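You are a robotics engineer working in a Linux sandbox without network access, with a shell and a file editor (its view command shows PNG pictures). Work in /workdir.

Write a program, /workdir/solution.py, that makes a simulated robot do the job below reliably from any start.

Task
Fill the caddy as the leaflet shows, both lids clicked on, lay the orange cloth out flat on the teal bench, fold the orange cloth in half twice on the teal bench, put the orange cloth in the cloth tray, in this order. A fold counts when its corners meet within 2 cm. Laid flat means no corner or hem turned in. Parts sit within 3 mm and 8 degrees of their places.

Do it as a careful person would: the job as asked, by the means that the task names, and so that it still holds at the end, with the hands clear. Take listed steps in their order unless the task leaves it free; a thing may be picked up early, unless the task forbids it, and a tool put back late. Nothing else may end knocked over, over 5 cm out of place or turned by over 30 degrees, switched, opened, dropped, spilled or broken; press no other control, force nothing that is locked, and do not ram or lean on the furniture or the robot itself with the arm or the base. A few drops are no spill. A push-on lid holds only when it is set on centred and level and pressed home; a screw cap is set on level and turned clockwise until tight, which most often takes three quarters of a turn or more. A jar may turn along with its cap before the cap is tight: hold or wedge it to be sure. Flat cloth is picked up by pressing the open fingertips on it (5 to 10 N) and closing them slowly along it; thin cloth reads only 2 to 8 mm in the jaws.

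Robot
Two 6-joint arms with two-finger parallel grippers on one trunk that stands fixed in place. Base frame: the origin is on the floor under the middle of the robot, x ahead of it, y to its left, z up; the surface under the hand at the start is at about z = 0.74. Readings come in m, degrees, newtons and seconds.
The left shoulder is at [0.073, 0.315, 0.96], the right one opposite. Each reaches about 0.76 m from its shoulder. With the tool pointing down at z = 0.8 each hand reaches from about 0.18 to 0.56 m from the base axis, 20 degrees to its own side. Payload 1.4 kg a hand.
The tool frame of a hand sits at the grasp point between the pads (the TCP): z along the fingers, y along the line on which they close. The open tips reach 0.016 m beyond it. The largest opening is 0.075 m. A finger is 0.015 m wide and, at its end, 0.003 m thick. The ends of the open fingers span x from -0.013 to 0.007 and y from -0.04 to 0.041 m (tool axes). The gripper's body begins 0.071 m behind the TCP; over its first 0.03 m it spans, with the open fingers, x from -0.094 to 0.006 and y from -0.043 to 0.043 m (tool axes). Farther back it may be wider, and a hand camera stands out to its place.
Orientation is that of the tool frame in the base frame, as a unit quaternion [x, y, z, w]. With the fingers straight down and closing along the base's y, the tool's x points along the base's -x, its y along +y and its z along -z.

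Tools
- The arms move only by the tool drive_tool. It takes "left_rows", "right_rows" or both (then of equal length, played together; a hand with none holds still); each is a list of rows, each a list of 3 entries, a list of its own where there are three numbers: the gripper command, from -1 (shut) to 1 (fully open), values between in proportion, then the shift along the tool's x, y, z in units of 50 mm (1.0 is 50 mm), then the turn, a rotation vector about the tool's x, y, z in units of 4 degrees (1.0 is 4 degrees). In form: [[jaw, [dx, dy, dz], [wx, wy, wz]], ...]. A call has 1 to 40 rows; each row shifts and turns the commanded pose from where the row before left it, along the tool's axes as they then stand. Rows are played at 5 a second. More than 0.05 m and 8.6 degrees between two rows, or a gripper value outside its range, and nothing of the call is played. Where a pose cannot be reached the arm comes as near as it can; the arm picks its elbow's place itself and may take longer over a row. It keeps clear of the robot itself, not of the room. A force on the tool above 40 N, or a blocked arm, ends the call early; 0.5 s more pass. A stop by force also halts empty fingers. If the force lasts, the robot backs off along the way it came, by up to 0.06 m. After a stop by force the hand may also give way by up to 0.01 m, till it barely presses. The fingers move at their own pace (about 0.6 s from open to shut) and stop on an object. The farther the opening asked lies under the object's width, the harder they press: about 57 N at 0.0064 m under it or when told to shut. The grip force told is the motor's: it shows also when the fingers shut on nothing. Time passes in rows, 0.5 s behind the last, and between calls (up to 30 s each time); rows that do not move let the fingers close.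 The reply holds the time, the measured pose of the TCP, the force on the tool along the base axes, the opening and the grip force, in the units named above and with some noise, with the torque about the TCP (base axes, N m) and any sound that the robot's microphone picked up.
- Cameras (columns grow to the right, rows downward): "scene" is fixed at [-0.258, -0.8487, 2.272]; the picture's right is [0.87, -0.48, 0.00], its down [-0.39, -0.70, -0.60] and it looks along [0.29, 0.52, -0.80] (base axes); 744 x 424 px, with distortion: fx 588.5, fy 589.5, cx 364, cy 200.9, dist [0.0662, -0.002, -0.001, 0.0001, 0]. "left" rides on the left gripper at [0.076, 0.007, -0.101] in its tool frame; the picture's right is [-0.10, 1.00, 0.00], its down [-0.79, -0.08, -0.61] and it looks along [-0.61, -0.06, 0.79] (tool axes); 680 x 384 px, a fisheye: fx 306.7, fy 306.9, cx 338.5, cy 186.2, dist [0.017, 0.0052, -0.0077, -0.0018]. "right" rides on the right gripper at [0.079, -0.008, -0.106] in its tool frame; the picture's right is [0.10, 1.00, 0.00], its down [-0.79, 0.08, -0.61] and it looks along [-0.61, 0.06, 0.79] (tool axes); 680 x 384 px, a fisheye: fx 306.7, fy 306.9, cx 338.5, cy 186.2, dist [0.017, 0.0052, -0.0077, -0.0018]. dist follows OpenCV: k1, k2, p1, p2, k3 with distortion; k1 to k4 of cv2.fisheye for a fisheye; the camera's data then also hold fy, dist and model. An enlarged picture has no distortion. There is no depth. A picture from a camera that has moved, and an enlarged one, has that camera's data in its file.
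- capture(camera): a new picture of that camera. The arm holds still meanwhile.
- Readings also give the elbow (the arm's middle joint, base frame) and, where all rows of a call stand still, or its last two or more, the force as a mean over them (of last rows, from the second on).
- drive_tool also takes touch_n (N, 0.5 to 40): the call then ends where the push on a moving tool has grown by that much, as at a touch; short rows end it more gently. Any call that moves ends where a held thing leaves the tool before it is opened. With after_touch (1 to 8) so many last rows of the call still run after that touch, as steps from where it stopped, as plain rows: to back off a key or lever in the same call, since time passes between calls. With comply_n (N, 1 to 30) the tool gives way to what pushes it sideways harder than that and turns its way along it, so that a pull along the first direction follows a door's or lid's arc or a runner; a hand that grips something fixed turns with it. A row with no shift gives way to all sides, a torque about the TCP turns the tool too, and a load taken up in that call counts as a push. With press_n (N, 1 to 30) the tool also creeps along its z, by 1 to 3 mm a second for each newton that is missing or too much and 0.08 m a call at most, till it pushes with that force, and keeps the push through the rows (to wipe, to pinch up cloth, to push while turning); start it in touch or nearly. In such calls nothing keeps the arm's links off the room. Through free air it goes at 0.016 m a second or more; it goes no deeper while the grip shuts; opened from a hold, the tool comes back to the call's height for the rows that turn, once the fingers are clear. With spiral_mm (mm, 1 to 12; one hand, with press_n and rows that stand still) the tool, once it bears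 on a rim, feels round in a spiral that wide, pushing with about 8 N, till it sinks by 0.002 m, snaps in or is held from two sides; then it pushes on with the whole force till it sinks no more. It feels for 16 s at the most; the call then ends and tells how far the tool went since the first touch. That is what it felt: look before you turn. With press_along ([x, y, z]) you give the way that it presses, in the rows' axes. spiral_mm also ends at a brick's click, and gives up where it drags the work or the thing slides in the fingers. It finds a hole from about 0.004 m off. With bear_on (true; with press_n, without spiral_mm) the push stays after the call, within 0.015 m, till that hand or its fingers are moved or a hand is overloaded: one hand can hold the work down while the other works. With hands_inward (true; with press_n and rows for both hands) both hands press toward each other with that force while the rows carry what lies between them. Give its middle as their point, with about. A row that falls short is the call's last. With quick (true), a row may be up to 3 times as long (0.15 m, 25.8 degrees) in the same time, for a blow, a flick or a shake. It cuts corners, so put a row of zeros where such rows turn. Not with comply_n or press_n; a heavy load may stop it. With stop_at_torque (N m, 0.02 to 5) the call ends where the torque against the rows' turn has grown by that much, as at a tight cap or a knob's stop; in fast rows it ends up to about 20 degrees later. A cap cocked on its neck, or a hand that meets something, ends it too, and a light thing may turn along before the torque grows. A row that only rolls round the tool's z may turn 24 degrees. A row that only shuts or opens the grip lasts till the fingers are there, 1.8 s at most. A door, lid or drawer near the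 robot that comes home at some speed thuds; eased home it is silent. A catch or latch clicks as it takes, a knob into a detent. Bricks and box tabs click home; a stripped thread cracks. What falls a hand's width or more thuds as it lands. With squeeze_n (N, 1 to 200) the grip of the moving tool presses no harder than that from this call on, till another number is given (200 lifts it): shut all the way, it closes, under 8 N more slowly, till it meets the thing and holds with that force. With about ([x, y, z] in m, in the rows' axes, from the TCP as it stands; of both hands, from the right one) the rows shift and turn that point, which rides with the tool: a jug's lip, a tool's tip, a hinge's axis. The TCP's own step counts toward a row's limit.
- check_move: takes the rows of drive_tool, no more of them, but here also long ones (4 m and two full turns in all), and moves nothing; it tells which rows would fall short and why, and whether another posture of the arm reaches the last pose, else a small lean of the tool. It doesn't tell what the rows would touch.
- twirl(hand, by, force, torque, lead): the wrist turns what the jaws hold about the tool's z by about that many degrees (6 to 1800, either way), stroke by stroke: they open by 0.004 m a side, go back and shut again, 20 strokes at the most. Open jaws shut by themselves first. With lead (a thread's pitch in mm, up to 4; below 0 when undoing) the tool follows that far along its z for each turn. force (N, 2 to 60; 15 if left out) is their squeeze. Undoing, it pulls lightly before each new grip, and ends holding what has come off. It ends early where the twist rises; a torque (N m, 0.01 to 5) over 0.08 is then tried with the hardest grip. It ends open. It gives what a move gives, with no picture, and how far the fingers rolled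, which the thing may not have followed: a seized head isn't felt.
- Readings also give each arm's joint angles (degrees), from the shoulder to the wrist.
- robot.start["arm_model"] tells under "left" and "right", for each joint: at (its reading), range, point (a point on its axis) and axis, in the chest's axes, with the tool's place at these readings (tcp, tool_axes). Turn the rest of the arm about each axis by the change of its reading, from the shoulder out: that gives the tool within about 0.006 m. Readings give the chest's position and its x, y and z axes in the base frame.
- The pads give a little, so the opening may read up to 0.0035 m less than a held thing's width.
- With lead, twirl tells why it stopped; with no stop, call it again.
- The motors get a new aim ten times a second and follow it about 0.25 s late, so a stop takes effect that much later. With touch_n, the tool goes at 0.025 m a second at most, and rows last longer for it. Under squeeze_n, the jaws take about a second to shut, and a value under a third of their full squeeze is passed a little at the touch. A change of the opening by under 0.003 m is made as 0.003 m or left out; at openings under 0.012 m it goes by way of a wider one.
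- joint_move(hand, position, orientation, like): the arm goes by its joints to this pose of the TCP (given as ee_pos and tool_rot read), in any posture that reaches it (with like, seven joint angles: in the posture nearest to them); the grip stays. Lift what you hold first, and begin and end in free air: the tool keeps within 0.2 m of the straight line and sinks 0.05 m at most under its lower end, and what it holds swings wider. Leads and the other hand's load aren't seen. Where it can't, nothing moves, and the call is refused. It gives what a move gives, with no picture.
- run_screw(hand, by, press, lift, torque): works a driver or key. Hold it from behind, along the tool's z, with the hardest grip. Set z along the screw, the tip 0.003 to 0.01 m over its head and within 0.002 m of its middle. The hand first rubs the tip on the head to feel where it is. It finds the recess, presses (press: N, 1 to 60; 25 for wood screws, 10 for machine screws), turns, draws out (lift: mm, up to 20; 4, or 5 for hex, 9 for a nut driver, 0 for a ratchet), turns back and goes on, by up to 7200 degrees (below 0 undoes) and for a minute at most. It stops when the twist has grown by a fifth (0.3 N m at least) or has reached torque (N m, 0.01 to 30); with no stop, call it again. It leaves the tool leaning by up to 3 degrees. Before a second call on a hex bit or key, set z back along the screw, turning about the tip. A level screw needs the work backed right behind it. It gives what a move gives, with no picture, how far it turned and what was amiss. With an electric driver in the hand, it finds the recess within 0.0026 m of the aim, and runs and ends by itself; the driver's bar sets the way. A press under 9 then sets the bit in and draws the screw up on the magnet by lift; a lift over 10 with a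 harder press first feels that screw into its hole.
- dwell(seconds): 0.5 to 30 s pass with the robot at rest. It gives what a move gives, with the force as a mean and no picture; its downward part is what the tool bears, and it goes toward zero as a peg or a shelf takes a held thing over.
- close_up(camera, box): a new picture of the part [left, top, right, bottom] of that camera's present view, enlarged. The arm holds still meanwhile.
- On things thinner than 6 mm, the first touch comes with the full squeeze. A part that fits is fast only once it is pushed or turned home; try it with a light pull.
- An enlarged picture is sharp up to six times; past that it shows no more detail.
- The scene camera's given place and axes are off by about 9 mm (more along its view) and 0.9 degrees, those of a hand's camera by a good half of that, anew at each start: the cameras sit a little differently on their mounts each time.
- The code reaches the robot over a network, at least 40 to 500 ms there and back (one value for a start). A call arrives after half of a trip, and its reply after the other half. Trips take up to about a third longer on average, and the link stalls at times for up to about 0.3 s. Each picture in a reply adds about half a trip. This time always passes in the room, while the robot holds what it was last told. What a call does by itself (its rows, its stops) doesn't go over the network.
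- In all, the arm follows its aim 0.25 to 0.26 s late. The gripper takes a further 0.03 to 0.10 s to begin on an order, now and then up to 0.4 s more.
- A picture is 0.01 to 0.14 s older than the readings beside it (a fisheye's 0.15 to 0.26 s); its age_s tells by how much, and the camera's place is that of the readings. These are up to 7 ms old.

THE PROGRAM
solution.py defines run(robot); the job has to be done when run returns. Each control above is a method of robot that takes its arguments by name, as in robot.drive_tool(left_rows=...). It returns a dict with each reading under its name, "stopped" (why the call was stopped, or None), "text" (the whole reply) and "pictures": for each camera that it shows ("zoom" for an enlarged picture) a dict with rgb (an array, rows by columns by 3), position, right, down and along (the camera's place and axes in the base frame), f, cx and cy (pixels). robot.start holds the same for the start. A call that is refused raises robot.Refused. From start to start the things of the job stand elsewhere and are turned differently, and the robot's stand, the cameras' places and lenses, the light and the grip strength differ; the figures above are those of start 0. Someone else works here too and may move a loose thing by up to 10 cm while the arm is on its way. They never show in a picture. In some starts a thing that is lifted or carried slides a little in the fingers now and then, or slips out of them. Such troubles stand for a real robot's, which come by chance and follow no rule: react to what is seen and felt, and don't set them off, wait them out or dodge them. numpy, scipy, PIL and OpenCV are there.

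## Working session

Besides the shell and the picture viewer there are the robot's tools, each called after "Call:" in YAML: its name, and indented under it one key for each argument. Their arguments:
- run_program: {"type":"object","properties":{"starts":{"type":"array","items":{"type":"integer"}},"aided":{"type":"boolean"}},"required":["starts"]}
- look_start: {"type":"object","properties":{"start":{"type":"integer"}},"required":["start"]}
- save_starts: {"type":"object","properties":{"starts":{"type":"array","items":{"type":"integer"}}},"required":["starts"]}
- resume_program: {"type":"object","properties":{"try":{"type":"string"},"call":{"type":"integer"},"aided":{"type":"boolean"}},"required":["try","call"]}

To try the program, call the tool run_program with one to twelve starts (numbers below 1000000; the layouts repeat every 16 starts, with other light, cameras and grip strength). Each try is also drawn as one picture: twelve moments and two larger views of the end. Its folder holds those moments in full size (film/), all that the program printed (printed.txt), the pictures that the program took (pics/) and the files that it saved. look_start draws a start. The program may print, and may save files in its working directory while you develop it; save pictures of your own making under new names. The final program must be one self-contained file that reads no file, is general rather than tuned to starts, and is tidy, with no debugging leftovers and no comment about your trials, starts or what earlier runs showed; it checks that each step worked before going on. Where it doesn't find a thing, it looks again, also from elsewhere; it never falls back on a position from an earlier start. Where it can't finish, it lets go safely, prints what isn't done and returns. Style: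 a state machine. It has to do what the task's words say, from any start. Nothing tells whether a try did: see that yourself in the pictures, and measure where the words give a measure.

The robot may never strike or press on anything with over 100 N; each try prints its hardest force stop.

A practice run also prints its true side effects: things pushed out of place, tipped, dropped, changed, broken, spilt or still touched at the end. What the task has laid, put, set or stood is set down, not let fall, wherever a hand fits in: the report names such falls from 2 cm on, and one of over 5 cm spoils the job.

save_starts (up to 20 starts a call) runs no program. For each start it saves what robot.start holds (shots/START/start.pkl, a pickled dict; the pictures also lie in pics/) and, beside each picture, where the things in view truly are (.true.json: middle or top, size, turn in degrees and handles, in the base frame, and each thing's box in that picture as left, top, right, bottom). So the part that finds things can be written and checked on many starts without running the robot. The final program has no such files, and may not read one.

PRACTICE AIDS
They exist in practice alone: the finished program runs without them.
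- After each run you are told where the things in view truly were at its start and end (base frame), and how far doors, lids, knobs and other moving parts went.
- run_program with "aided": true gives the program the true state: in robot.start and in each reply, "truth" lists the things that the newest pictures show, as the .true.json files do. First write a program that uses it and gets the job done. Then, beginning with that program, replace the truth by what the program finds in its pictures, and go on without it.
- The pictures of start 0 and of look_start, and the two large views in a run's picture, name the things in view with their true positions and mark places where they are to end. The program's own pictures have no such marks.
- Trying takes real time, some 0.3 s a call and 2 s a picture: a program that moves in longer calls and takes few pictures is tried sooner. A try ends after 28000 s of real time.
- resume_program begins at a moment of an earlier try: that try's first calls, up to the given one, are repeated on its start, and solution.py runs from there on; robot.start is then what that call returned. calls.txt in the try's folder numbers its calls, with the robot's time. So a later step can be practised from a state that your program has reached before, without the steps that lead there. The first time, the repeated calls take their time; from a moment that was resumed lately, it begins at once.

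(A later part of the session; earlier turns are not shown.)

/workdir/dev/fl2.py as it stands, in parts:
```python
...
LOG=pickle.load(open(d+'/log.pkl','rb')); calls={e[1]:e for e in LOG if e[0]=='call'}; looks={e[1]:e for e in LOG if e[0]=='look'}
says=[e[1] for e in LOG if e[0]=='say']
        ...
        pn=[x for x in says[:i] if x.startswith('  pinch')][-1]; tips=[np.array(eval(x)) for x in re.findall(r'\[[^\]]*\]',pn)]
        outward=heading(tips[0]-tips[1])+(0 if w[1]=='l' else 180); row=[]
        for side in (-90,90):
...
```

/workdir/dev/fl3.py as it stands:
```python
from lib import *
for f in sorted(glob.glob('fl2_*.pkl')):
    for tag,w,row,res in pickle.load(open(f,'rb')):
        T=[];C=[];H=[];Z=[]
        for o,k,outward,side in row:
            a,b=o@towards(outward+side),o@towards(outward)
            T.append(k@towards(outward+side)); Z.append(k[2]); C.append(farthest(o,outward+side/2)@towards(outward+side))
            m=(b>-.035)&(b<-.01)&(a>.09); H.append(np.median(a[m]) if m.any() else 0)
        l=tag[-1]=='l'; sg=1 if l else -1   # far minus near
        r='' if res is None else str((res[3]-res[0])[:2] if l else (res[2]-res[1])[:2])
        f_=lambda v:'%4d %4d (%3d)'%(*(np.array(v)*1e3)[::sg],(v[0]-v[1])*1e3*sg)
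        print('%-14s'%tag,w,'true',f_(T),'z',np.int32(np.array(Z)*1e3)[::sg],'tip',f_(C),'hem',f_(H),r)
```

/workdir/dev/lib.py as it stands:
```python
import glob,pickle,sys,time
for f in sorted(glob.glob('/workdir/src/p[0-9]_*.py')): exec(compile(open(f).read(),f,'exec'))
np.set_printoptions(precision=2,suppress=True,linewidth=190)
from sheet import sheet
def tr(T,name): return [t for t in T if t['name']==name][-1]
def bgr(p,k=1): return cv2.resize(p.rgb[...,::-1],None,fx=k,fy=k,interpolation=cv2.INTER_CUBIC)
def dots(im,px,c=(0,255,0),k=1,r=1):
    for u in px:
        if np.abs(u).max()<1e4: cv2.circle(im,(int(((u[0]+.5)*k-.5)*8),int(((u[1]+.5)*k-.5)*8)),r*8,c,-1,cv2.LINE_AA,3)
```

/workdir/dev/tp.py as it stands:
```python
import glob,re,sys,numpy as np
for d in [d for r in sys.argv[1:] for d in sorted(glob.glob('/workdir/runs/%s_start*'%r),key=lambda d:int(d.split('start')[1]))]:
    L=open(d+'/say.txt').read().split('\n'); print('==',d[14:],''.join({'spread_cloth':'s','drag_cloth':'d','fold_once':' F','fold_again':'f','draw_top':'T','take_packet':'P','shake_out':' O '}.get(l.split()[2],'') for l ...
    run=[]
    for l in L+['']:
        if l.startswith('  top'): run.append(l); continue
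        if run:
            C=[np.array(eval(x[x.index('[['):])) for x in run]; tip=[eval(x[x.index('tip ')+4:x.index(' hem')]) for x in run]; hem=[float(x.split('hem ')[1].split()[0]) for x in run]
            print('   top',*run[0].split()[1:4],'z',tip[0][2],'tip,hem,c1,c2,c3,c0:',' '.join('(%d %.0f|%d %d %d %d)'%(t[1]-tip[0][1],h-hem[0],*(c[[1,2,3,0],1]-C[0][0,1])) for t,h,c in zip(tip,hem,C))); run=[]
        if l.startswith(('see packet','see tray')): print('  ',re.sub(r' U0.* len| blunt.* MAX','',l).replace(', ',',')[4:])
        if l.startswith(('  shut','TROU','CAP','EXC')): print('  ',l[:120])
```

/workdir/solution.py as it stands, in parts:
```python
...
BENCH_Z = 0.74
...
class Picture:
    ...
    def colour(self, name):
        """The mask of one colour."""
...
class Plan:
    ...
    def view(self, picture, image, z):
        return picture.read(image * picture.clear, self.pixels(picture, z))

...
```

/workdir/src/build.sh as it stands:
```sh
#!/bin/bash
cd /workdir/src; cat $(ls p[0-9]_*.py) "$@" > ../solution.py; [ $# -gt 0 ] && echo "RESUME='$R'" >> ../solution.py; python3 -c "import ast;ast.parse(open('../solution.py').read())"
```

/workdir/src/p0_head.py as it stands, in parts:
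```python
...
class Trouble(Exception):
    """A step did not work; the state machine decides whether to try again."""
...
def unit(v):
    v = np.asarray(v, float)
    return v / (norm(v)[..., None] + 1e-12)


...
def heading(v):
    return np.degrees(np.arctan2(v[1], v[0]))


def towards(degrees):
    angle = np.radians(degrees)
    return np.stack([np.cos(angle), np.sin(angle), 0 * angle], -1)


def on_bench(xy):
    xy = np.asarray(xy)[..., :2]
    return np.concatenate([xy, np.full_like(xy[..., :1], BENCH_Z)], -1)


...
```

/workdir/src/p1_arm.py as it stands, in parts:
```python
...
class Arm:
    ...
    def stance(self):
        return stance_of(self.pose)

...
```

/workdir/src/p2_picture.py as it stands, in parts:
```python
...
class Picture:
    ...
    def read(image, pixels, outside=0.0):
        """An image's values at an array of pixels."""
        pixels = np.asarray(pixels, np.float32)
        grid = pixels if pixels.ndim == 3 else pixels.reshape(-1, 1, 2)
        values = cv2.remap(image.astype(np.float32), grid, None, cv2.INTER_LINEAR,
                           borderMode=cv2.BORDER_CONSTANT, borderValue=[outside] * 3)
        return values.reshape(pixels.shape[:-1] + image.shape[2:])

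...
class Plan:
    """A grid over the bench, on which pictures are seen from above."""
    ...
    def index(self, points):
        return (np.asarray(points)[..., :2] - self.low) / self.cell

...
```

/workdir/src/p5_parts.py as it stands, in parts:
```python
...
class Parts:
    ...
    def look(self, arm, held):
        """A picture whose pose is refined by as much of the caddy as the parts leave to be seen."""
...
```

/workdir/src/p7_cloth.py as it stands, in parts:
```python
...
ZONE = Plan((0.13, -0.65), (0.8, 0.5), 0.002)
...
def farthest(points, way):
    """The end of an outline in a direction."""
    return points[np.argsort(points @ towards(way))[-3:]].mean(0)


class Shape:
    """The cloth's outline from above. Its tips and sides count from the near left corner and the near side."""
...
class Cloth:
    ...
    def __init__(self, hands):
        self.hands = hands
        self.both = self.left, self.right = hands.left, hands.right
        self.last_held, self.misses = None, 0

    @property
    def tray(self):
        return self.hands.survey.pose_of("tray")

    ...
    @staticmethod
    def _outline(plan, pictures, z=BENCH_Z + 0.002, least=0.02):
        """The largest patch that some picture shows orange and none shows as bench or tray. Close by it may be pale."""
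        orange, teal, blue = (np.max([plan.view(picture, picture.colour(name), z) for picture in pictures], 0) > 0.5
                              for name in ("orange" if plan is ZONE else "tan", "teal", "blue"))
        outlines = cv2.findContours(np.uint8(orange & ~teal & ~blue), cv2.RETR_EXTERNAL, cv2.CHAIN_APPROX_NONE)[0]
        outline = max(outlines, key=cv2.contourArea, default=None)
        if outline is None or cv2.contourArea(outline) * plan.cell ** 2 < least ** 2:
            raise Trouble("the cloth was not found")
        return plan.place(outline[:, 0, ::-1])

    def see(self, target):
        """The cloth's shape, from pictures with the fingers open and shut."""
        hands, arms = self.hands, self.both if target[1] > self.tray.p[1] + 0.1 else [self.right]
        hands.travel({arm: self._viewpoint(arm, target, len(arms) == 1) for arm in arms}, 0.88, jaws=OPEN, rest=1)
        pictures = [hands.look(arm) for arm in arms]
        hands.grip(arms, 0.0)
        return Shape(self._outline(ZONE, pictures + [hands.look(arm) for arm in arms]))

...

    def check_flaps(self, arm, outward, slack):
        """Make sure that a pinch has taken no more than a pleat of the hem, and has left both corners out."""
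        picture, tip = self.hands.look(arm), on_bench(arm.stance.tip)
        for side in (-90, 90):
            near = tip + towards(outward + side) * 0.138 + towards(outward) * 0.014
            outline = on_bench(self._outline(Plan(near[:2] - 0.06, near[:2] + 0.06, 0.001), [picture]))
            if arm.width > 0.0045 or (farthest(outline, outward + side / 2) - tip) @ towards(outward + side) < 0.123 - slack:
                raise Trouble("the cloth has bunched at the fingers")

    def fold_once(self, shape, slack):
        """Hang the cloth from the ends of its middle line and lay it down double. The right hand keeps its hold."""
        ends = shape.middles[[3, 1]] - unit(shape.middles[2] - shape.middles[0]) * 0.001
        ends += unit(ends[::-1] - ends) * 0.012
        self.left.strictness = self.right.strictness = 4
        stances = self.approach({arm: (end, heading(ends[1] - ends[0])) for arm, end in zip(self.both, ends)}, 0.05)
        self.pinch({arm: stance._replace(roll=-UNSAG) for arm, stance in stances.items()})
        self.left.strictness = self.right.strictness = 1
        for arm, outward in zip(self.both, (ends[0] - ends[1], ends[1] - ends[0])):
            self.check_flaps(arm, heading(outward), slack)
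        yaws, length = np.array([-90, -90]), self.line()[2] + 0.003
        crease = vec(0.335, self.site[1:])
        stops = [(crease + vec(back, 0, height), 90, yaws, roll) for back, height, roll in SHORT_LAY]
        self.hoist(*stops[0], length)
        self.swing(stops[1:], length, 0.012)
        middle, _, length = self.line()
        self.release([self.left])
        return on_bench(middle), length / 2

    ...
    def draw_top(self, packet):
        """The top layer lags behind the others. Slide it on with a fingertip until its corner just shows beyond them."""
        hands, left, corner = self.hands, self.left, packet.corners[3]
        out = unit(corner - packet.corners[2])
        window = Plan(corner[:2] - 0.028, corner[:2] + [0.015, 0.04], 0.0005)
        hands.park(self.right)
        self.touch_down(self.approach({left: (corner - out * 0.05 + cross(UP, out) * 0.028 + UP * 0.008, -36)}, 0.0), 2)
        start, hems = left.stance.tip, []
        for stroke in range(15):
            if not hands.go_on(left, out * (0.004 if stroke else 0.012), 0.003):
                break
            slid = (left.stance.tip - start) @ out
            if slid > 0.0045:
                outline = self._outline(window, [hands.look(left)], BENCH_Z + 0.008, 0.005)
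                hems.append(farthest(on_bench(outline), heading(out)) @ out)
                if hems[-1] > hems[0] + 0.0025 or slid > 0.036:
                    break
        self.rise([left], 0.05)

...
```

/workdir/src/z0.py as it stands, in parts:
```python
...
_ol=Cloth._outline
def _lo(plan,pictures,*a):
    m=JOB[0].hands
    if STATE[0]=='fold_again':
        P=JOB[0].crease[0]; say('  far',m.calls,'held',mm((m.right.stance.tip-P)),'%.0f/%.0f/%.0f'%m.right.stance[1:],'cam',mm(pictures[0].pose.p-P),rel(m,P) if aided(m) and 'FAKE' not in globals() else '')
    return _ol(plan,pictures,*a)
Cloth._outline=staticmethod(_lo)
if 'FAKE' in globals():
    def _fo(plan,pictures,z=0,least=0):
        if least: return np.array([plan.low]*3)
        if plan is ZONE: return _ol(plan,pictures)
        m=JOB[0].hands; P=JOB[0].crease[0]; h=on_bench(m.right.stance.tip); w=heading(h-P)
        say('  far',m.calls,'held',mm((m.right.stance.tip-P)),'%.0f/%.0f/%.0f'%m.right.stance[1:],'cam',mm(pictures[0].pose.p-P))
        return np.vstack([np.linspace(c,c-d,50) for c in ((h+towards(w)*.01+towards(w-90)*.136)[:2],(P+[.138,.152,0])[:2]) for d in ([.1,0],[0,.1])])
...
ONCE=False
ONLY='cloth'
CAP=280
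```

```bash
cd /workdir/dev; python3 - <<'EOF'
s=open('fl2.py').read()
s=s.replace("""pn=[x for x in says[:i] if x.startswith('  pinch')][-1]; tips=[np.array(eval(x)) for x in re.findall(r'\\[[^\\]]*\\]',pn)]""","""r=[calls[k][4] for k in range(n-3,n) if calls[k][4].get('left_ee_pos')][-1]; tips=[np.array(r[h+'_ee_pos']) for h in ('left','right')]""")
s=s.replace("outward=heading(tips[0]-tips[1])+(0 if w[1]=='l' else 180)","m_=[x for x in LOG if x[0]=='see' and x[1]<n][-1]; sh=Shape(m_[3]); outward=heading(sh.middles[3]-sh.middles[1])+(0 if w[1]=='l' else 180)")
open('fl2.py','w').write(s)
EOF
ls -d ../runs/10[3-6]_start* | xargs -P2 -n1 python3 fl2.py 2>&1 | tail -5; python3 fl3.py
```

```text
104:64:351l    w1.8 true  136  139 ( -2) z [3 1] tip  135  136 ( -1) hem  142  140 (  1) 
104:64:408l    w1.8 true  138  139 (  0) z [1 1] tip  134  136 ( -1) hem  140  139 (  0) [-1 -2]
104:64:409r    w1.8 true  135  139 ( -4) z [11  9] tip  145  140 (  4) hem  139  133 (  6) [1 7]
104:64:640l    w2.2 true  138  136 (  2) z [1 9] tip  134  142 ( -7) hem  135  140 ( -4) 
104:64:696l    w1.8 true  138  138 (  0) z [1 8] tip  136  142 ( -5) hem  138  138 (  0) 
104:64:750l    w1.8 true  139  139 (  0) z [1 8] tip  137  143 ( -6) hem  137  139 ( -1) [ 1 -2]
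104:64:751r    w1.8 true  139  139 (  0) z [1 1] tip  142  131 ( 10) hem  143  132 ( 11) [ 6 15]
104:65:400l    w2.2 true  139  137 (  1) z [1 3] tip  134  136 ( -1) hem  138  139 (  0) 
104:65:401r    w1.9 true  133  142 ( -8) z [ 1 12] tip  128  148 (-19) hem  133  136 ( -2) 
104:65:453l    w1.9 true  140  137 (  3) z [1 3] tip  134  136 ( -1) hem  138  139 ( -1) 
104:65:454r    w1.9 true  135  141 ( -6) z [ 1 13] tip  129  146 (-17) hem  134  135 ( -1) 
104:65:508l    w1.9 true  139  139 (  0) z [1 3] tip  134  137 ( -2) hem  139  140 (  0) 
104:65:509r    w1.9 true  134  142 ( -8) z [ 1 12] tip  128  147 (-18) hem  132  136 ( -3) 
104:65:562l    w1.9 true  140  137 (  2) z [1 3] tip  135  135 (  0) hem  139  139 (  0) 
104:65:563r    w1.9 true  136  142 ( -5) z [ 1 13] tip  132  147 (-14) hem  135  135 (  0) 
104:65:616l    w1.9 true  140  137 (  2) z [1 3] tip  135  135 (  0) hem  139  138 (  1) 
104:65:617r    w1.9 true  134  143 ( -8) z [ 1 13] tip  128  147 (-18) hem  133  135 ( -1) 
104:65:671l    w1.9 true  139  139 (  0) z [1 3] tip  136  138 ( -1) hem  140  140 (  0) 
104:65:672r    w1.9 true  136  141 ( -5) z [ 1 13] tip  131  146 (-15) hem  135  134 (  1) 
104:65:725l    w1.9 true  140  138 (  1) z [1 3] tip  135  136 ( -1) hem  139  139 (  0) 
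104:65:726r    w2.2 true  134  143 ( -8) z [ 1 12] tip  129  146 (-16) hem  134  135 ( -1) 
104:65:779l    w2.2 true  139  138 (  1) z [1 3] tip  135  136 (  0) hem  139  138 (  0) 
104:65:780r    w2.5 true  135  142 ( -7) z [ 1 13] tip  129  146 (-17) hem  133  135 ( -1) 
104:66:313l    w1.8 true  134  139 ( -5) z [1 1] tip  130  134 ( -4) hem  134  134 (  0) 
104:66:314r    w2.0 true  127  100 ( 26) z [1 1] tip  123  103 ( 20) hem  127  118 (  8) 
104:66:403l    w1.8 true  136  141 ( -4) z [1 1] tip  134  135 (  0) hem  136  136 (  0) 
104:66:404r    w2.0 true  132  107 ( 24) z [1 1] tip  126  114 ( 11) hem  129  116 ( 12) 
104:66:504l    w2.4 true  134  141 ( -7) z [1 1] tip  132  136 ( -4) hem  135  138 ( -2) [ 1 -4]
104:66:505r    w1.8 true  139  136 (  3) z [3 1] tip  135  131 (  4) hem  135  134 (  0) [-1  6]
104:67:624l    w1.9 true  135  139 ( -3) z [9 8] tip  142  143 (  0) hem  139  144 ( -5) 
104:67:625r    w1.6 true  106  142 (-36) z [15  1] tip  118  137 (-19) hem  127  136 ( -8) 
104:67:681l    w1.9 true  136  139 ( -3) z [9 7] tip  142  142 (  0) hem  140  145 ( -5) [-1 -1]
104:67:682r    w1.9 true  130  140 (-10) z [13  1] tip  139  136 (  2) hem  142  136 (  5) [-1 -3]
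104:68:560l    w1.9 true  122  140 (-18) z [1 1] tip  135  134 (  0) hem  137  136 (  0) [-17 -14]
104:68:561r    w1.9 true  134  138 ( -3) z [9 3] tip  139  132 (  6) hem  135  132 (  3) [-2  0]
104:70:319l    w1.7 true  136  139 ( -2) z [1 1] tip  131  133 ( -1) hem  134  135 ( -1) [-1 -5]
104:70:320r    w1.7 true  136  139 ( -3) z [13  3] tip  148  135 ( 12) hem  142  133 (  9) [ 6 11]
104:70:538l    w1.7 true  135  135 (  0) z [3 9] tip  131  140 ( -8) hem  139  143 ( -4) [-5 -1]
104:70:539r    w2.4 true  139  139 (  0) z [1 4] tip  138  135 (  3) hem  136  134 (  2) [1 9]
104:71:331l    w2.2 true  135  142 ( -7) z [1 2] tip  135  137 ( -1) hem  137  138 (  0) [-1 -2]
104:71:332r    w3.0 true  137  136 (  0) z [1 6] tip  130  138 ( -7) hem  133  136 ( -2) [ 1 22]
104:72:367l    w1.8 true  137  137 (  0) z [1 1] tip  135  132 (  2) hem  136  144 ( -8) [-3  3]
104:72:368r    w1.8 true  125  139 (-14) z [15  6] tip  140  135 (  5) hem  134  131 (  2) [ -4 -15]
104:73:400l    w2.0 true  135  140 ( -5) z [1 1] tip  136  135 (  0) hem  138  136 (  2) [-2 -3]
104:73:401r    w2.0 true  139  136 (  3) z [1 1] tip  132  132 (  0) hem  133  136 ( -2) [ 4 37]
104:73:745l    w2.0 true  132  138 ( -6) z [1 9] tip  135  141 ( -6) hem  143  138 (  4) 
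104:73:746r    w2.0 true  137  123 ( 13) z [4 1] tip  138  135 (  2) hem  142  140 (  2) 
104:73:801l    w2.0 true  133  137 ( -3) z [ 1 10] tip  134  142 ( -7) hem  141  138 (  2) 
104:73:802r    w2.0 true  138  134 (  3) z [2 1] tip  135  131 (  4) hem  140  137 (  3) 
104:74:388l    w1.8 true  136  139 ( -3) z [9 1] tip  140  138 (  2) hem  137  141 ( -3) 
104:74:389r    w1.8 true  138  140 ( -1) z [1 1] tip  140  134 (  5) hem  141  136 (  4) 
104:74:442l    w1.8 true  136  138 ( -2) z [9 1] tip  141  138 (  3) hem  138  140 ( -1) 
104:74:443r    w1.8 true  139  139 (  0) z [1 1] tip  140  133 (  7) hem  141  134 (  6) 
104:74:498l    w1.8 true  138  139 (  0) z [7 2] tip  139  137 (  1) hem  135  142 ( -6) 
104:74:553l    w1.8 true  137  139 ( -2) z [7 1] tip  140  138 (  1) hem  135  142 ( -6) 
104:74:610l    w1.8 true  137  139 ( -2) z [7 1] tip  140  138 (  1) hem  136  142 ( -5) 
104:74:611r    w1.8 true  138  141 ( -2) z [1 1] tip  136  135 (  0) hem  141  136 (  4) 
104:74:666l    w1.8 true  136  141 ( -4) z [7 1] tip  141  139 (  1) hem  136  142 ( -5) 
104:74:667r    w1.8 true  140  138 (  1) z [1 1] tip  136  133 (  2) hem  139  135 (  4) 
104:74:720l    w1.8 true  137  138 ( -1) z [7 1] tip  139  137 (  2) hem  135  141 ( -5) 
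104:74:721r    w2.2 true  139  139 (  0) z [1 1] tip  135  132 (  2) hem  140  133 (  6) 
104:74:772l    w1.8 true  137  140 ( -2) z [7 1] tip  140  136 (  3) hem  136  141 ( -5) 
104:74:773r    w2.4 true  140  138 (  1) z [1 1] tip  133  133 (  0) hem  137  134 (  3) 
104:75:434l    w2.3 true  139  134 (  4) z [2 3] tip  136  132 (  4) hem  137  133 (  3) 
104:75:435r    w2.3 true  135  121 ( 14) z [12  1] tip  139  118 ( 20) hem  140  132 (  8) 
104:75:539l    w2.3 true  139  138 (  0) z [2 4] tip  137  134 (  2) hem  139  134 (  5) 
104:75:540r    w2.3 true  136  132 (  4) z [10  1] tip  137  126 ( 10) hem  137  132 (  4) 
104:75:611l    w1.8 true  139  137 (  1) z [2 4] tip  139  136 (  3) hem  139  135 (  3) 
104:75:612r    w2.0 true  139  132 (  7) z [7 1] tip  141  127 ( 13) hem  140  132 (  7) 
104:75:664l    w2.4 true  138  138 (  0) z [2 4] tip  137  135 (  1) hem  138  134 (  3) 
104:75:665r    w2.3 true  139  130 (  9) z [8 1] tip  137  125 ( 12) hem  136  132 (  4) 
104:75:718l    w2.3 true  137  138 ( -1) z [2 4] tip  136  135 (  1) hem  139  135 (  3) 
104:75:719r    w1.8 true  138  132 (  6) z [7 1] tip  136  126 (  9) hem  137  133 (  3) 
104:75:769l    w1.9 true  138  138 (  0) z [2 4] tip  136  135 (  1) hem  138  134 (  4) 
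104:75:770r    w2.3 true  139  132 (  6) z [8 1] tip  137  127 ( 10) hem  139  132 (  6) 
105:100:262l   w2.3 true  138  139 (  0) z [1 1] tip  136  132 (  4) hem  138  139 ( -1) [ 0 -1]
105:100:263r   w1.7 true  131  140 ( -9) z [1 9] tip  141  141 (  0) hem  140  135 (  5) [-9 -9]
105:104:234l   w1.8 true  136  141 ( -5) z [6 1] tip  138  139 ( -1) hem  138  138 (  0) [-2 -3]
105:104:235r   w1.8 true  138  141 ( -3) z [1 1] tip  139  133 (  6) hem  136  134 (  1) [-3 -7]
105:111:187l   w1.9 true  138  141 ( -3) z [1 1] tip  134  137 ( -2) hem  137  139 ( -1) [ 0 -3]
105:111:188r   w1.9 true  133  142 ( -9) z [1 7] tip  148  142 (  6) hem  138  139 (  0) [-20 -30]
105:80:122l    w2.0 true  135  139 ( -3) z [8 2] tip  139  137 (  2) hem  137  136 (  1) [-1 -4]
105:80:123r    w2.0 true  139  139 (  0) z [1 1] tip  139  131 (  8) hem  141  135 (  5) [ 6 10]
105:82:132l    w1.9 true  135  139 ( -3) z [1 8] tip  130  140 (-10) hem  133  136 ( -2) [-1  1]
105:82:133r    w1.9 true  145  131 ( 13) z [1 1] tip  138  126 ( 11) hem  139  132 (  6) [7 7]
105:84:136l    w2.5 true  133  140 ( -7) z [13  1] tip  143  134 (  8) hem  135  139 ( -4) [-5 -2]
105:84:137r    w2.2 true  140  137 (  3) z [1 1] tip  135  128 (  7) hem  136  131 (  5) [6 6]
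105:88:127l    w1.7 true  137  139 ( -1) z [6 2] tip  139  137 (  2) hem  133  143 ( -9) [1 2]
105:88:128r    w1.7 true  138  141 ( -3) z [1 1] tip  138  134 (  3) hem  142  133 (  9) [-5 -9]
105:92:191l    w2.0 true  137  139 ( -2) z [1 1] tip  134  132 (  2) hem  135  137 ( -2) [ 3 -2]
105:92:192r    w2.0 true  137  139 ( -1) z [8 7] tip  138  142 ( -3) hem  137  138 (  0) [-1 -6]
105:95:210l    w1.8 true  136  142 ( -6) z [1 2] tip  132  138 ( -6) hem  139  139 (  0) [-1  0]
105:95:211r    w1.8 true  141  134 (  7) z [1 1] tip  133  126 (  6) hem  135  132 (  2) [ 6 10]
105:96:108l    w1.7 true  138  140 ( -1) z [1 2] tip  137  137 (  0) hem  138  139 ( -1) [1 0]
105:96:109r    w2.3 true  135  140 ( -5) z [1 7] tip  136  138 ( -1) hem  135  132 (  2) [-5 -6]
106:112:134l   w2.2 true  137  140 ( -3) z [7 2] tip  139  141 ( -1) hem  139  140 ( -1) 
106:112:135r   w6.0 true  146  127 ( 18) z [ 1 15] tip  154  132 ( 22) hem  145  125 ( 20) 
106:112:188l   w1.8 true  139  137 (  1) z [5 2] tip  138  139 (  0) hem  139  138 (  0) [-2 16]
106:112:189r   w2.4 true  146  127 ( 18) z [ 1 15] tip  145  133 ( 12) hem  145  122 ( 22) [ 25 -35]
106:114:183l   w2.3 true  138  138 (  0) z [9 1] tip  141  135 (  5) hem  127  140 (-12) [2 1]
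106:114:184r   w2.0 true  138  138 (  0) z [8 1] tip  139  133 (  5) hem  141  133 (  7) [1 4]
106:116:129l   w2.0 true  138  141 ( -2) z [1 1] tip  132  137 ( -4) hem  137  137 (  0) 
106:116:130r   w2.0 true  134  140 ( -6) z [1 1] tip  128  131 ( -2) hem  133  131 (  2) 
106:116:185l   w1.6 true  138  138 (  0) z [1 1] tip  134  134 (  0) hem  139  135 (  3) 
106:116:186r   w1.6 true  136  140 ( -4) z [1 1] tip  128  131 ( -3) hem  133  132 (  0) 
106:116:239l   w2.4 true  138  139 (  0) z [1 1] tip  134  136 ( -1) hem  137  136 (  1) 
106:116:240r   w2.4 true  137  138 ( -1) z [1 1] tip  128  130 ( -1) hem  133  131 (  1) 
106:116:294l   w1.6 true  138  138 (  0) z [1 1] tip  133  134 (  0) hem  138  134 (  3) [ 1 -4]
106:116:295r   w2.0 true  137  139 ( -2) z [1 1] tip  128  131 ( -3) hem  133  133 (  0) [-1  4]
106:120:128l   w1.8 true  140  129 ( 11) z [1 9] tip  135  136 (  0) hem  135  138 ( -3) [3 2]
106:120:129r   w1.8 true  139  139 (  0) z [1 1] tip  137  134 (  3) hem  136  133 (  3) [-6 -8]
106:124:256l   w2.1 true  121  135 (-14) z [3 1] tip  118  129 (-10) hem  121  134 (-13) 
106:127:140l   w1.8 true  138  140 ( -1) z [1 1] tip  132  137 ( -4) hem  135  139 ( -4) [ 1 -2]
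106:127:141r   w2.0 true  140  138 (  2) z [5 2] tip  139  135 (  3) hem  137  133 (  4) [ 4 12]
106:130:129l   w1.8 true  136  137 (  0) z [1 3] tip  131  136 ( -4) hem  134  137 ( -3) 
106:130:130r   w2.2 true  139  135 (  3) z [1 2] tip  127  133 ( -5) hem  132  130 (  2) 
106:130:182l   w2.2 true  138  137 (  0) z [1 3] tip  132  137 ( -4) hem  135  137 ( -1) 
106:130:183r   w1.8 true  142  134 (  8) z [1 2] tip  131  132 ( -1) hem  134  131 (  2) 
106:130:236l   w1.8 true  139  136 (  3) z [1 4] tip  138  137 (  0) hem  127  137 ( -9) 
106:130:237r   w1.8 true  144  133 ( 10) z [1 2] tip  135  132 (  2) hem  137  131 (  6) 
106:130:292l   w2.2 true  138  136 (  1) z [1 4] tip  133  138 ( -5) hem  135  138 ( -2) 
106:130:293r   w1.8 true  143  134 (  9) z [1 3] tip  133  134 (  0) hem  134  133 (  0) 
106:132:146l   w1.7 true  135  139 ( -3) z [5 2] tip  135  135 (  0) hem  139  138 (  1) 
106:132:147r   w2.0 true  135  111 ( 23) z [5 1] tip  135  103 ( 31) hem  134  120 ( 13) 
106:132:200l   w2.2 true  136  137 (  0) z [5 4] tip  136  133 (  2) hem  136  135 (  0) 
106:132:201r   w2.2 true  136  113 ( 22) z [5 1] tip  133  105 ( 28) hem  131  116 ( 14) 
106:132:254l   w2.2 true  136  139 ( -2) z [5 4] tip  136  135 (  0) hem  138  136 (  1) [-3 -4]
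106:132:255r   w2.2 true  138  134 (  3) z [5 1] tip  134  126 (  8) hem  132  132 (  0) [ 4 15]
106:136:136l   w2.1 true  136  140 ( -4) z [1 1] tip  136  137 ( -1) hem  104  140 (-36) [-6 -2]
106:136:137r   w2.1 true  135  136 ( -1) z [7 1] tip  137  129 (  8) hem  133  131 (  2) [-1 -6]
106:140:115l   w1.8 true  133  137 ( -3) z [7 1] tip  135  130 (  5) hem  132  134 ( -2) [ 0 -3]
106:140:116r   w2.2 true  143  133 (  9) z [1 6] tip  132  136 ( -3) hem  134  134 (  0) [4 8]
106:143:122l   w1.8 true  141  134 (  6) z [1 7] tip  133  138 ( -4) hem  136  134 (  2) [-1 -2]
106:143:123r   w1.8 true  139  138 (  1) z [1 3] tip  134  135 ( -1) hem  136  133 (  2) [-2 -6]
```

```bash
cd /workdir/dev; python3 tp.py 105 104 | grep -E "==|packet|tray|shut" | cut -c1-110
```

```text
== 105_start80 ssdd FfTP O ss variant lean 0
   packet 155 A0.26 [156,155,153,156] 10 xy 10 [[2,1,1],[-1,-6,5],[-1,5,6],[0,1,5]]
   packet 182 A0.26 [153,157,155,153] 8 xy 6 [[3,-2,1],[-3,1,6],[1,3,6],[1,-2,4]]
     shut w4.1 -2/0/15
   TROUBLE take_packet 193 Trouble('only the top layer is in the fingers') take_packet 
   packet 203 A0.22 [136,150,127,159] 9 xy 7 [[3,-3,1],[-4,0,6],[-1,2,6],[0,0,5]]
== 105_start82 ssdd FfTPT O s variant lean 0
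   packet 163 A0.26 [153,155,155,152] 10 xy 8 [[2,-3,1],[-3,-3,9],[0,5,8],[1,1,1]]
   packet 188 A0.26 [153,156,156,153] 10 xy 8 [[2,-3,1],[-3,-2,9],[0,5,8],[1,1,1]]
     shut w3.6 -1/-0/14
   TROUBLE take_packet 199 Trouble('only the top layer is in the fingers') take_packet 
   packet 209 A0.23 [148,150,131,157] 15 xy 13 [[3,2,1],[-6,-8,9],[2,4,10],[2,3,1]]
   packet 232 A0.24 [147,150,135,156] 15 xy 13 [[3,1,1],[-7,-7,10],[2,3,10],[2,2,1]]
== 105_start84 ssdd FfTPT variant lean 0
   packet 172 A0.25 [151,155,150,151] 9 xy 8 [[3,-3,2],[-4,-1,5],[-1,5,5],[0,-2,3]]
   packet 197 A0.25 [150,155,150,151] 9 xy 8 [[4,-3,2],[-4,-1,5],[0,6,4],[1,-3,3]]
     shut w8.4 1/0/13
   tray 216 A0.25 [150,150,153,156] 14 xy 14 [[5,1,6],[-4,-9,8],[-1,5,9],[1,2,8]]
   tray 233 A0.26 [151,151,154,157] 14 xy 14 [[5,1,6],[-4,-9,8],[-1,5,9],[1,2,8]]
== 105_start88 ssdd FfTPT variant lean 0
   packet 163 A0.26 [155,161,148,151] 8 xy 7 [[1,-3,1],[1,4,6],[-1,-3,6],[-1,1,4]]
   packet 188 A0.26 [156,161,151,153] 13 xy 12 [[1,-4,1],[-2,8,6],[0,-2,6],[1,0,3]]
     shut w11.9 0/-0/12
   tray 207 A0.26 [155,159,155,153] 11 xy 11 [[-1,3,5],[2,-3,12],[-1,-5,11],[0,6,7]]
   tray 222 A0.26 [154,161,156,153] 10 xy 10 [[-1,2,5],[2,-3,12],[-2,-5,10],[1,5,8]]
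== 105_start92 sdddsddd FfTPT O  variant lean 37
   packet 227 A0.26 [148,158,154,159] 13 xy 8 [[-4,2,1],[3,-1,12],[3,-2,1],[-2,2,2]]
   packet 255 A0.26 [150,158,153,159] 12 xy 6 [[-4,0,1],[3,1,12],[3,-2,1],[-2,0,2]]
     shut w6.6 -3/1/14
   tray 274 A0.26 [149,153,150,171] 28 xy 27 [[-10,7,5],[12,-8,15],[8,-7,5],[-9,9,6]]
   tray 295 A0.26 [149,154,152,170] 28 xy 27 [[-10,7,5],[12,-9,16],[8,-7,5],[-10,9,6]]
== 105_start95 sssddddd FfT O  variant lean 37
   packet 243 A0.27 [147,156,169,164] 12 xy 12 [[-2,-1,1],[3,-6,3],[2,6,1],[-4,1,1]]
   packet 266 A0.27 [149,156,168,163] 12 xy 12 [[-2,-1,1],[3,-6,3],[2,6,1],[-3,1,1]]
== 105_start96 sdd FfTPT variant lean 37
   packet 142 A0.25 [153,159,147,157] 9 xy 5 [[0,-1,1],[0,3,10],[-1,-3,7],[-1,1,1]]
   packet 167 A0.26 [153,160,151,156] 9 xy 5 [[0,-1,1],[0,3,10],[-1,-3,7],[-1,1,1]]
     shut w11.6 -4/-1/12
   tray 186 A0.26 [152,158,151,157] 15 xy 10 [[0,5,5],[1,-4,18],[0,-6,12],[0,5,6]]
   tray 203 A0.26 [151,160,152,156] 15 xy 10 [[0,5,5],[1,-4,18],[0,-6,12],[0,5,6]]
== 105_start98 ssddsdsddsdd variant lean 37
   TROUBLE spread_cloth 166 Trouble('the cloth is not in the fingers') shut 
== 105_start100 ssssddddssdd FfTPT variant lean 0
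   packet 297 A0.25 [153,157,149,155] 17 xy 10 [[2,1,2],[1,3,19],[-2,-7,15],[0,2,3]]
   packet 318 A0.26 [154,158,152,156] 17 xy 10 [[2,1,2],[1,3,19],[-2,-7,15],[0,2,3]]
     shut w12.3 -4/-1/12
   tray 337 A0.26 [153,155,152,158] 21 xy 18 [[1,7,8],[1,-4,24],[-2,-10,19],[0,8,8]]
   tray 355 A0.26 [152,156,154,158] 20 xy 17 [[1,6,7],[1,-4,23],[-2,-10,19],[0,7,8]]
== 105_start104 ssddddssdd FfTPT variant lean 0
   TROUBLE spread_cloth 160 Trouble('the cloth is not in the fingers') shut 
   packet 269 A0.26 [155,155,150,158] 5 xy 5 [[1,1,1],[1,1,5],[1,-3,4],[-2,2,5]]
   packet 296 A0.26 [155,157,150,156] 5 xy 5 [[1,0,1],[1,1,6],[0,-3,5],[-2,2,5]]
     shut w12.2 -4/-1/12
   tray 315 A0.26 [151,157,156,157] 9 xy 9 [[0,5,7],[3,-4,10],[0,-4,10],[-2,4,12]]
   tray 334 A0.26 [151,158,157,157] 9 xy 9 [[-1,5,7],[3,-4,10],[1,-4,10],[-3,4,12]]
== 105_start108 ssdddsdddddsd variant lean 37
== 105_start111 sssdddd FfTPT O  variant lean 37
   packet 224 A0.25 [157,157,142,158] 36 xy 36 [[3,6,1],[1,13,5],[-5,-23,3],[2,4,2]]
   packet 243 A0.26 [157,158,146,159] 39 xy 38 [[3,6,1],[-1,15,12],[-4,-23,3],[1,4,2]]
     shut w2.9 -1/-0/13
   TROUBLE take_packet 254 Trouble('only the top layer is in the fingers') take_packet 
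   packet 264 A0.24 [143,154,133,164] 38 xy 38 [[2,4,1],[0,15,8],[-4,-23,3],[1,4,2]]
   packet 287 A0.25 [143,156,138,163] 40 xy 39 [[2,4,1],[-1,16,12],[-3,-23,3],[1,4,2]]
== 104_start64 sssddd Fdd Ffssssssdd Fdd Fdd FfP
   packet 444 A0.27 [161,154,165,156] 24 xy 24 [[1,-7,1],[1,-2,13],[-2,16,1],[-1,-8,2]]
   packet 783 A0.26 [155,153,156,155] 19 xy 19 [[1,2,1],[1,-12,6],[-1,4,11],[-2,7,1]]
     shut w6.5 -1/-1/14
   tray 802 A0.26 [149,149,163,158] 21 xy 20 [[6,-1,5],[-5,-13,10],[-3,7,12],[3,7,5]]
== 104_start65 ssssdddd Fdd Fdd Fdd Fdd Fdd Fdd Fdd Fd
== 104_start66 ssd Fdddd Fssdd FfP
   packet 537 A0.26 [159,154,152,154] 22 xy 17 [[3,-8,1],[-1,4,20],[1,9,6],[-3,-5,1]]
     shut w8.4 -1/-1/12
   tray 556 A0.26 [153,155,158,151] 19 xy 19 [[2,-1,5],[0,-10,13],[-2,10,12],[0,1,5]]
== 104_start67 sssssddsdsdssssssdd Fdd FfP
   TROUBLE spread_cloth 318 Trouble('the cloth is not in the fingers') shut 
   packet 711 A0.24 [150,155,149,149] 12 xy 12 [[4,-5,1],[0,2,10],[0,-1,2],[-5,4,3]]
     shut w11.9 -1/-1/12
   tray 730 A0.26 [152,158,152,152] 14 xy 14 [[2,3,5],[3,-5,12],[1,-4,7],[-6,6,9]]
== 104_start68 ssdddsssssssddddd FfP
   packet 592 A0.24 [154,149,142,155] 27 xy 24 [[4,4,2],[6,5,13],[4,2,3],[-13,-12,2]]
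     shut w9.3 0/-1/12
   tray 611 A0.25 [150,150,153,153] 23 xy 21 [[5,7,6],[7,-5,20],[0,8,7],[-11,-8,6]]
== 104_start69 
== 104_start70 ssdd FfPsssssdd FfP
   packet 350 A0.26 [152,156,157,157] 8 xy 7 [[-1,1,1],[1,-3,6],[1,4,1],[-2,-3,2]]
     shut w2.4 -0/0/14
   tray 369 A0.25 [149,150,149,165] 20 xy 20 [[-3,5,5],[8,-12,9],[0,6,6],[-4,3,6]]
   tray 373 A0.25 [149,151,149,163] 20 xy 20 [[-3,5,5],[8,-12,9],[0,6,6],[-4,3,6]]
   packet 573 A0.26 [157,155,153,159] 11 xy 8 [[1,-1,1],[3,-4,10],[-1,3,11],[-4,2,3]]
     shut w4.4 -0/-0/13
   tray 590 A0.26 [150,151,161,160] 32 xy 30 [[1,8,5],[6,-21,17],[-3,5,17],[-3,8,6]]
== 104_start71 sssdd FfP
   TROUBLE inspect_packet 366 Trouble('a move was stopped: out of reach') see 
   packet 377 A0.26 [149,154,155,160] 21 xy 21 [[-1,5,1],[6,-14,9],[-4,6,8],[-2,4,2]]
     shut w2.0 -2/24/13
   tray 396 A0.26 [150,159,161,161] 44 xy 44 [[-6,12,5],[21,-23,10],[-8,3,13],[-7,9,6]]
== 104_start72 ssssddd FfP
   packet 398 A0.25 [151,159,145,155] 18 xy 12 [[2,-2,1],[-2,7,16],[1,-5,2],[0,1,1]]
     shut w11.9 -2/-1/12
   tray 417 A0.26 [152,157,148,157] 18 xy 10 [[1,3,5],[-2,-1,22],[0,-6,6],[0,5,5]]
== 104_start73 ssddsd Ffssssssssdddd Fdd F
   TROUBLE inspect_packet 436 Trouble('a move was stopped: out of reach') see 
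   packet 448 A0.27 [161,151,158,165] 27 xy 26 [[-1,5,1],[6,-18,13],[0,8,16],[-4,5,2]]
== 104_start74 sssdddd Fdd Fdd Fdd Fdd Fdd Fdd Fdd Fd
   TROUBLE spread_cloth 233 Trouble('the cloth is not in the fingers') shut 
== 104_start75 ssssddsddd Fdddd Fddd Fdd Fdd Fdd Fdd
```

```bash
cd /workdir/src; python3 - <<'EOF'
s=open('p7_cloth.py').read()
old=s[s.index("    def check_flaps("):s.index("    def fold_once(")]
new='''    def check_flaps(self, arm, outward, slack):
        """Make sure that a pinch has taken no more than a pleat from the middle of the hem, and has left both corners out."""
        picture, tip, flaps = self.hands.look(arm), on_bench(arm.stance.tip), []
        for side in (-90, 90):
            way = towards(outward + side)
            near = tip + way * 0.138 + towards(outward) * 0.014
            outline = on_bench(self._outline(Plan(near[:2] - 0.06, near[:2] + 0.06, 0.001), [picture])) - tip
            if arm.width > 0.0045 or farthest(outline, outward + side / 2) @ way < 0.122 - slack:
                raise Trouble("the cloth has bunched at the fingers")
            flaps.append((outline[np.abs(outline @ towards(outward) + 0.025) < 0.012] @ way).max())
        if abs(flaps[1] - flaps[0]) > 0.015 + slack:
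            self.aside[arm] += way * np.clip(0.35 * (flaps[1] - flaps[0]), -0.008, 0.008)
            raise Trouble("the fingers hold the hem off its middle")

'''
s=s.replace(old,new)
s=s.replace('''        self.last_held, self.misses = None, 0

''','''        self.last_held, self.misses = None, 0
        self.aside = {arm: np.zeros(3) for arm in self.both}

''')
s=s.replace('''        ends += unit(ends[::-1] - ends) * 0.012
''','''        ends += unit(ends[::-1] - ends) * 0.012 + [self.aside[arm] for arm in self.both]
''')
s=s.replace("hems[-1] > hems[0] + 0.0025 or slid > 0.036","hems[-1] > hems[0] + 0.0045 or slid > 0.036")
open('p7_cloth.py','w').write(s)
EOF
cd ../dev; python3 - <<'EOF'
s=open('fl3.py').read()
s=s.replace("m=(b>-.035)&(b<-.01)&(a>.09); H.append(np.median(a[m]) if m.any() else 0)","H.append(a[np.abs(b+.025)<.012].max())")
open('fl3.py','w').write(s)
EOF
python3 fl3.py | awk '{n=split($0,a,"hem"); split(a[2],b,"[()]"); v=b[2]+0; if (v>9||v<-9) print}'
```

```text
104:64:751r    w1.8 true  139  139 (  0) z [1 1] tip  142  131 ( 10) hem  145  133 ( 11) [ 6 15]
104:66:404r    w2.0 true  132  107 ( 24) z [1 1] tip  126  114 ( 11) hem  129  118 ( 10) 
106:112:135r   w6.0 true  146  127 ( 18) z [ 1 15] tip  154  132 ( 22) hem  149  126 ( 22) 
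106:112:189r   w2.4 true  146  127 ( 18) z [ 1 15] tip  145  133 ( 12) hem  147  124 ( 23) [ 25 -35]
106:124:256l   w2.1 true  121  135 (-14) z [3 1] tip  118  129 (-10) hem  122  135 (-13) 
106:132:147r   w2.0 true  135  111 ( 23) z [5 1] tip  135  103 ( 31) hem  134  121 ( 12) 
106:132:201r   w2.2 true  136  113 ( 22) z [5 1] tip  133  105 ( 28) hem  131  117 ( 13) 
106:136:136l   w2.1 true  136  140 ( -4) z [1 1] tip  136  137 ( -1) hem  120  141 (-21) [-6 -2]
```

```bash
cd /workdir/src; python3 - <<'EOF'
s=open('p7_cloth.py').read()
s=s.replace('''z=BENCH_Z + 0.002, least=0.02):
        """The largest patch that some picture shows orange and none shows as bench or tray. Close by it may be pale."""
        orange, teal, blue = (np.max([plan.view(picture, picture.colour(name), z) for picture in pictures], 0) > 0.5
                              for name in ("orange" if plan is ZONE else "tan", "teal", "blue"))
        outlines = cv2.findContours(np.uint8(orange & ~teal & ~blue)''','''z=BENCH_Z + 0.002, least=0.02, colour="tan"):
        """The largest patch that some picture shows as cloth and none as bench or tray. Tan takes in the cloth's sheen."""
        cloth, teal, blue = (np.max([plan.view(picture, picture.colour(name), z) for picture in pictures], 0) > 0.5
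                             for name in (colour, "teal", "blue"))
        outlines = cv2.findContours(np.uint8(cloth & ~teal & ~blue)''')
s=s.replace('''pictures + [hands.look(arm) for arm in arms]))''','''pictures + [hands.look(arm) for arm in arms], colour="orange"))''')
open('p7_cloth.py','w').write(s)
s=open('z0.py').read()
s=s.replace("def _lo(plan,pictures,*a):","def _lo(plan,pictures,*a,**k):").replace("return _ol(plan,pictures,*a)","return _ol(plan,pictures,*a,**k)").replace("def _fo(plan,pictures,z=0,least=0):","def _fo(plan,pictures,z=0,least=0,colour=0):")
s=s.replace("ONLY='cloth'\nCAP=280","ONLY='all'\nCAP=660")
open('z0.py','w').write(s)
EOF
R= ./build.sh dbg.py x0.py z0.py; tail -4 ../solution.py; cd ../dev; sed -i "s/^ONLY='all'/ONLY='cloth'/" ../solution.py; S='[(.09,.11,10),(.152,.152),(.152,.152),(.152,.152)]+[(.076,.076)]*20' XY=.54,0 G="TROU|EXC|calls|done|drop|shut|check" W=110 bash dry.sh 0 | tr '|' '\n'; cat dry.sh; cd ../src;  R= ./build.sh dbg.py x0.py z0.py; tail -3 ../solution.py
```

```text
ONCE=False
ONLY='all'
CAP=660
RESUME=''
== 0
The job is done. 
 calls 346 t 551 
 checkpoint 30 choose_part t=66 
 checkpoint 38 spread_cloth t=6 
   drop 52 l -62/-0/-0 w2.0 [293, 37, 765] r 16/0/0 w2.0 [293, -226, 765] 
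 checkpoint 61 drag_cloth t=58 
 checkpoint 75 drag_cloth t=82 
 checkpoint 89 fold_once t=103 
   drop 98 l -90/-0/-0 w2.0 [335, 50, 752] 
 checkpoint 100 fold_again t=135 
   drop 111 r 82/0/-35 w2.0 [337, 53, 764] 
 checkpoint 122 draw_top t=194 
 checkpoint 152 take_packet t=227 
   shut w2.0 -0/-0/16 
 TROUBLE take_packet 163 Trouble('not all layers are in the fingers') take_packet  
 checkpoint 173 draw_top t=264 
 checkpoint 203 take_packet t=297 
   shut w2.0 -0/-0/16 
 TROUBLE take_packet 214 Trouble('not all layers are in the fingers') take_packet  
 checkpoint 224 draw_top t=334 
 checkpoint 254 take_packet t=368 
   shut w2.0 -0/-0/16 
 TROUBLE take_packet 265 Trouble('not all layers are in the fingers') take_packet  
 checkpoint 275 draw_top t=404 
 checkpoint 305 take_packet t=438 
   shut w2.0 -0/-0/16 
 TROUBLE take_packet 316 Trouble('not all layers are in the fingers') take_packet  
 checkpoint 326 draw_top t=475 
 checkpoint 356 take_packet t=508 
   shut w2.0 -0/-0/16 
   drop 368 r -0/0/10 w2.0 [435, -462, 756] 
 
for k in "$@"; do b=$((k%16)); n=$(ls ../runs/018_start$b/ck* | grep -o 'ck[0-9]*' | tr -d ck); echo "== $k"; K=$k python3 fake.py 018_start$b $n v | grep -E "${G:-EXC|calls|UNRE|pinch}" | cut -c1-${W:-60} | awk '{printf "%s | ", $0} END {print ""}'; done
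ONLY='all'
CAP=660
RESUME=''
```

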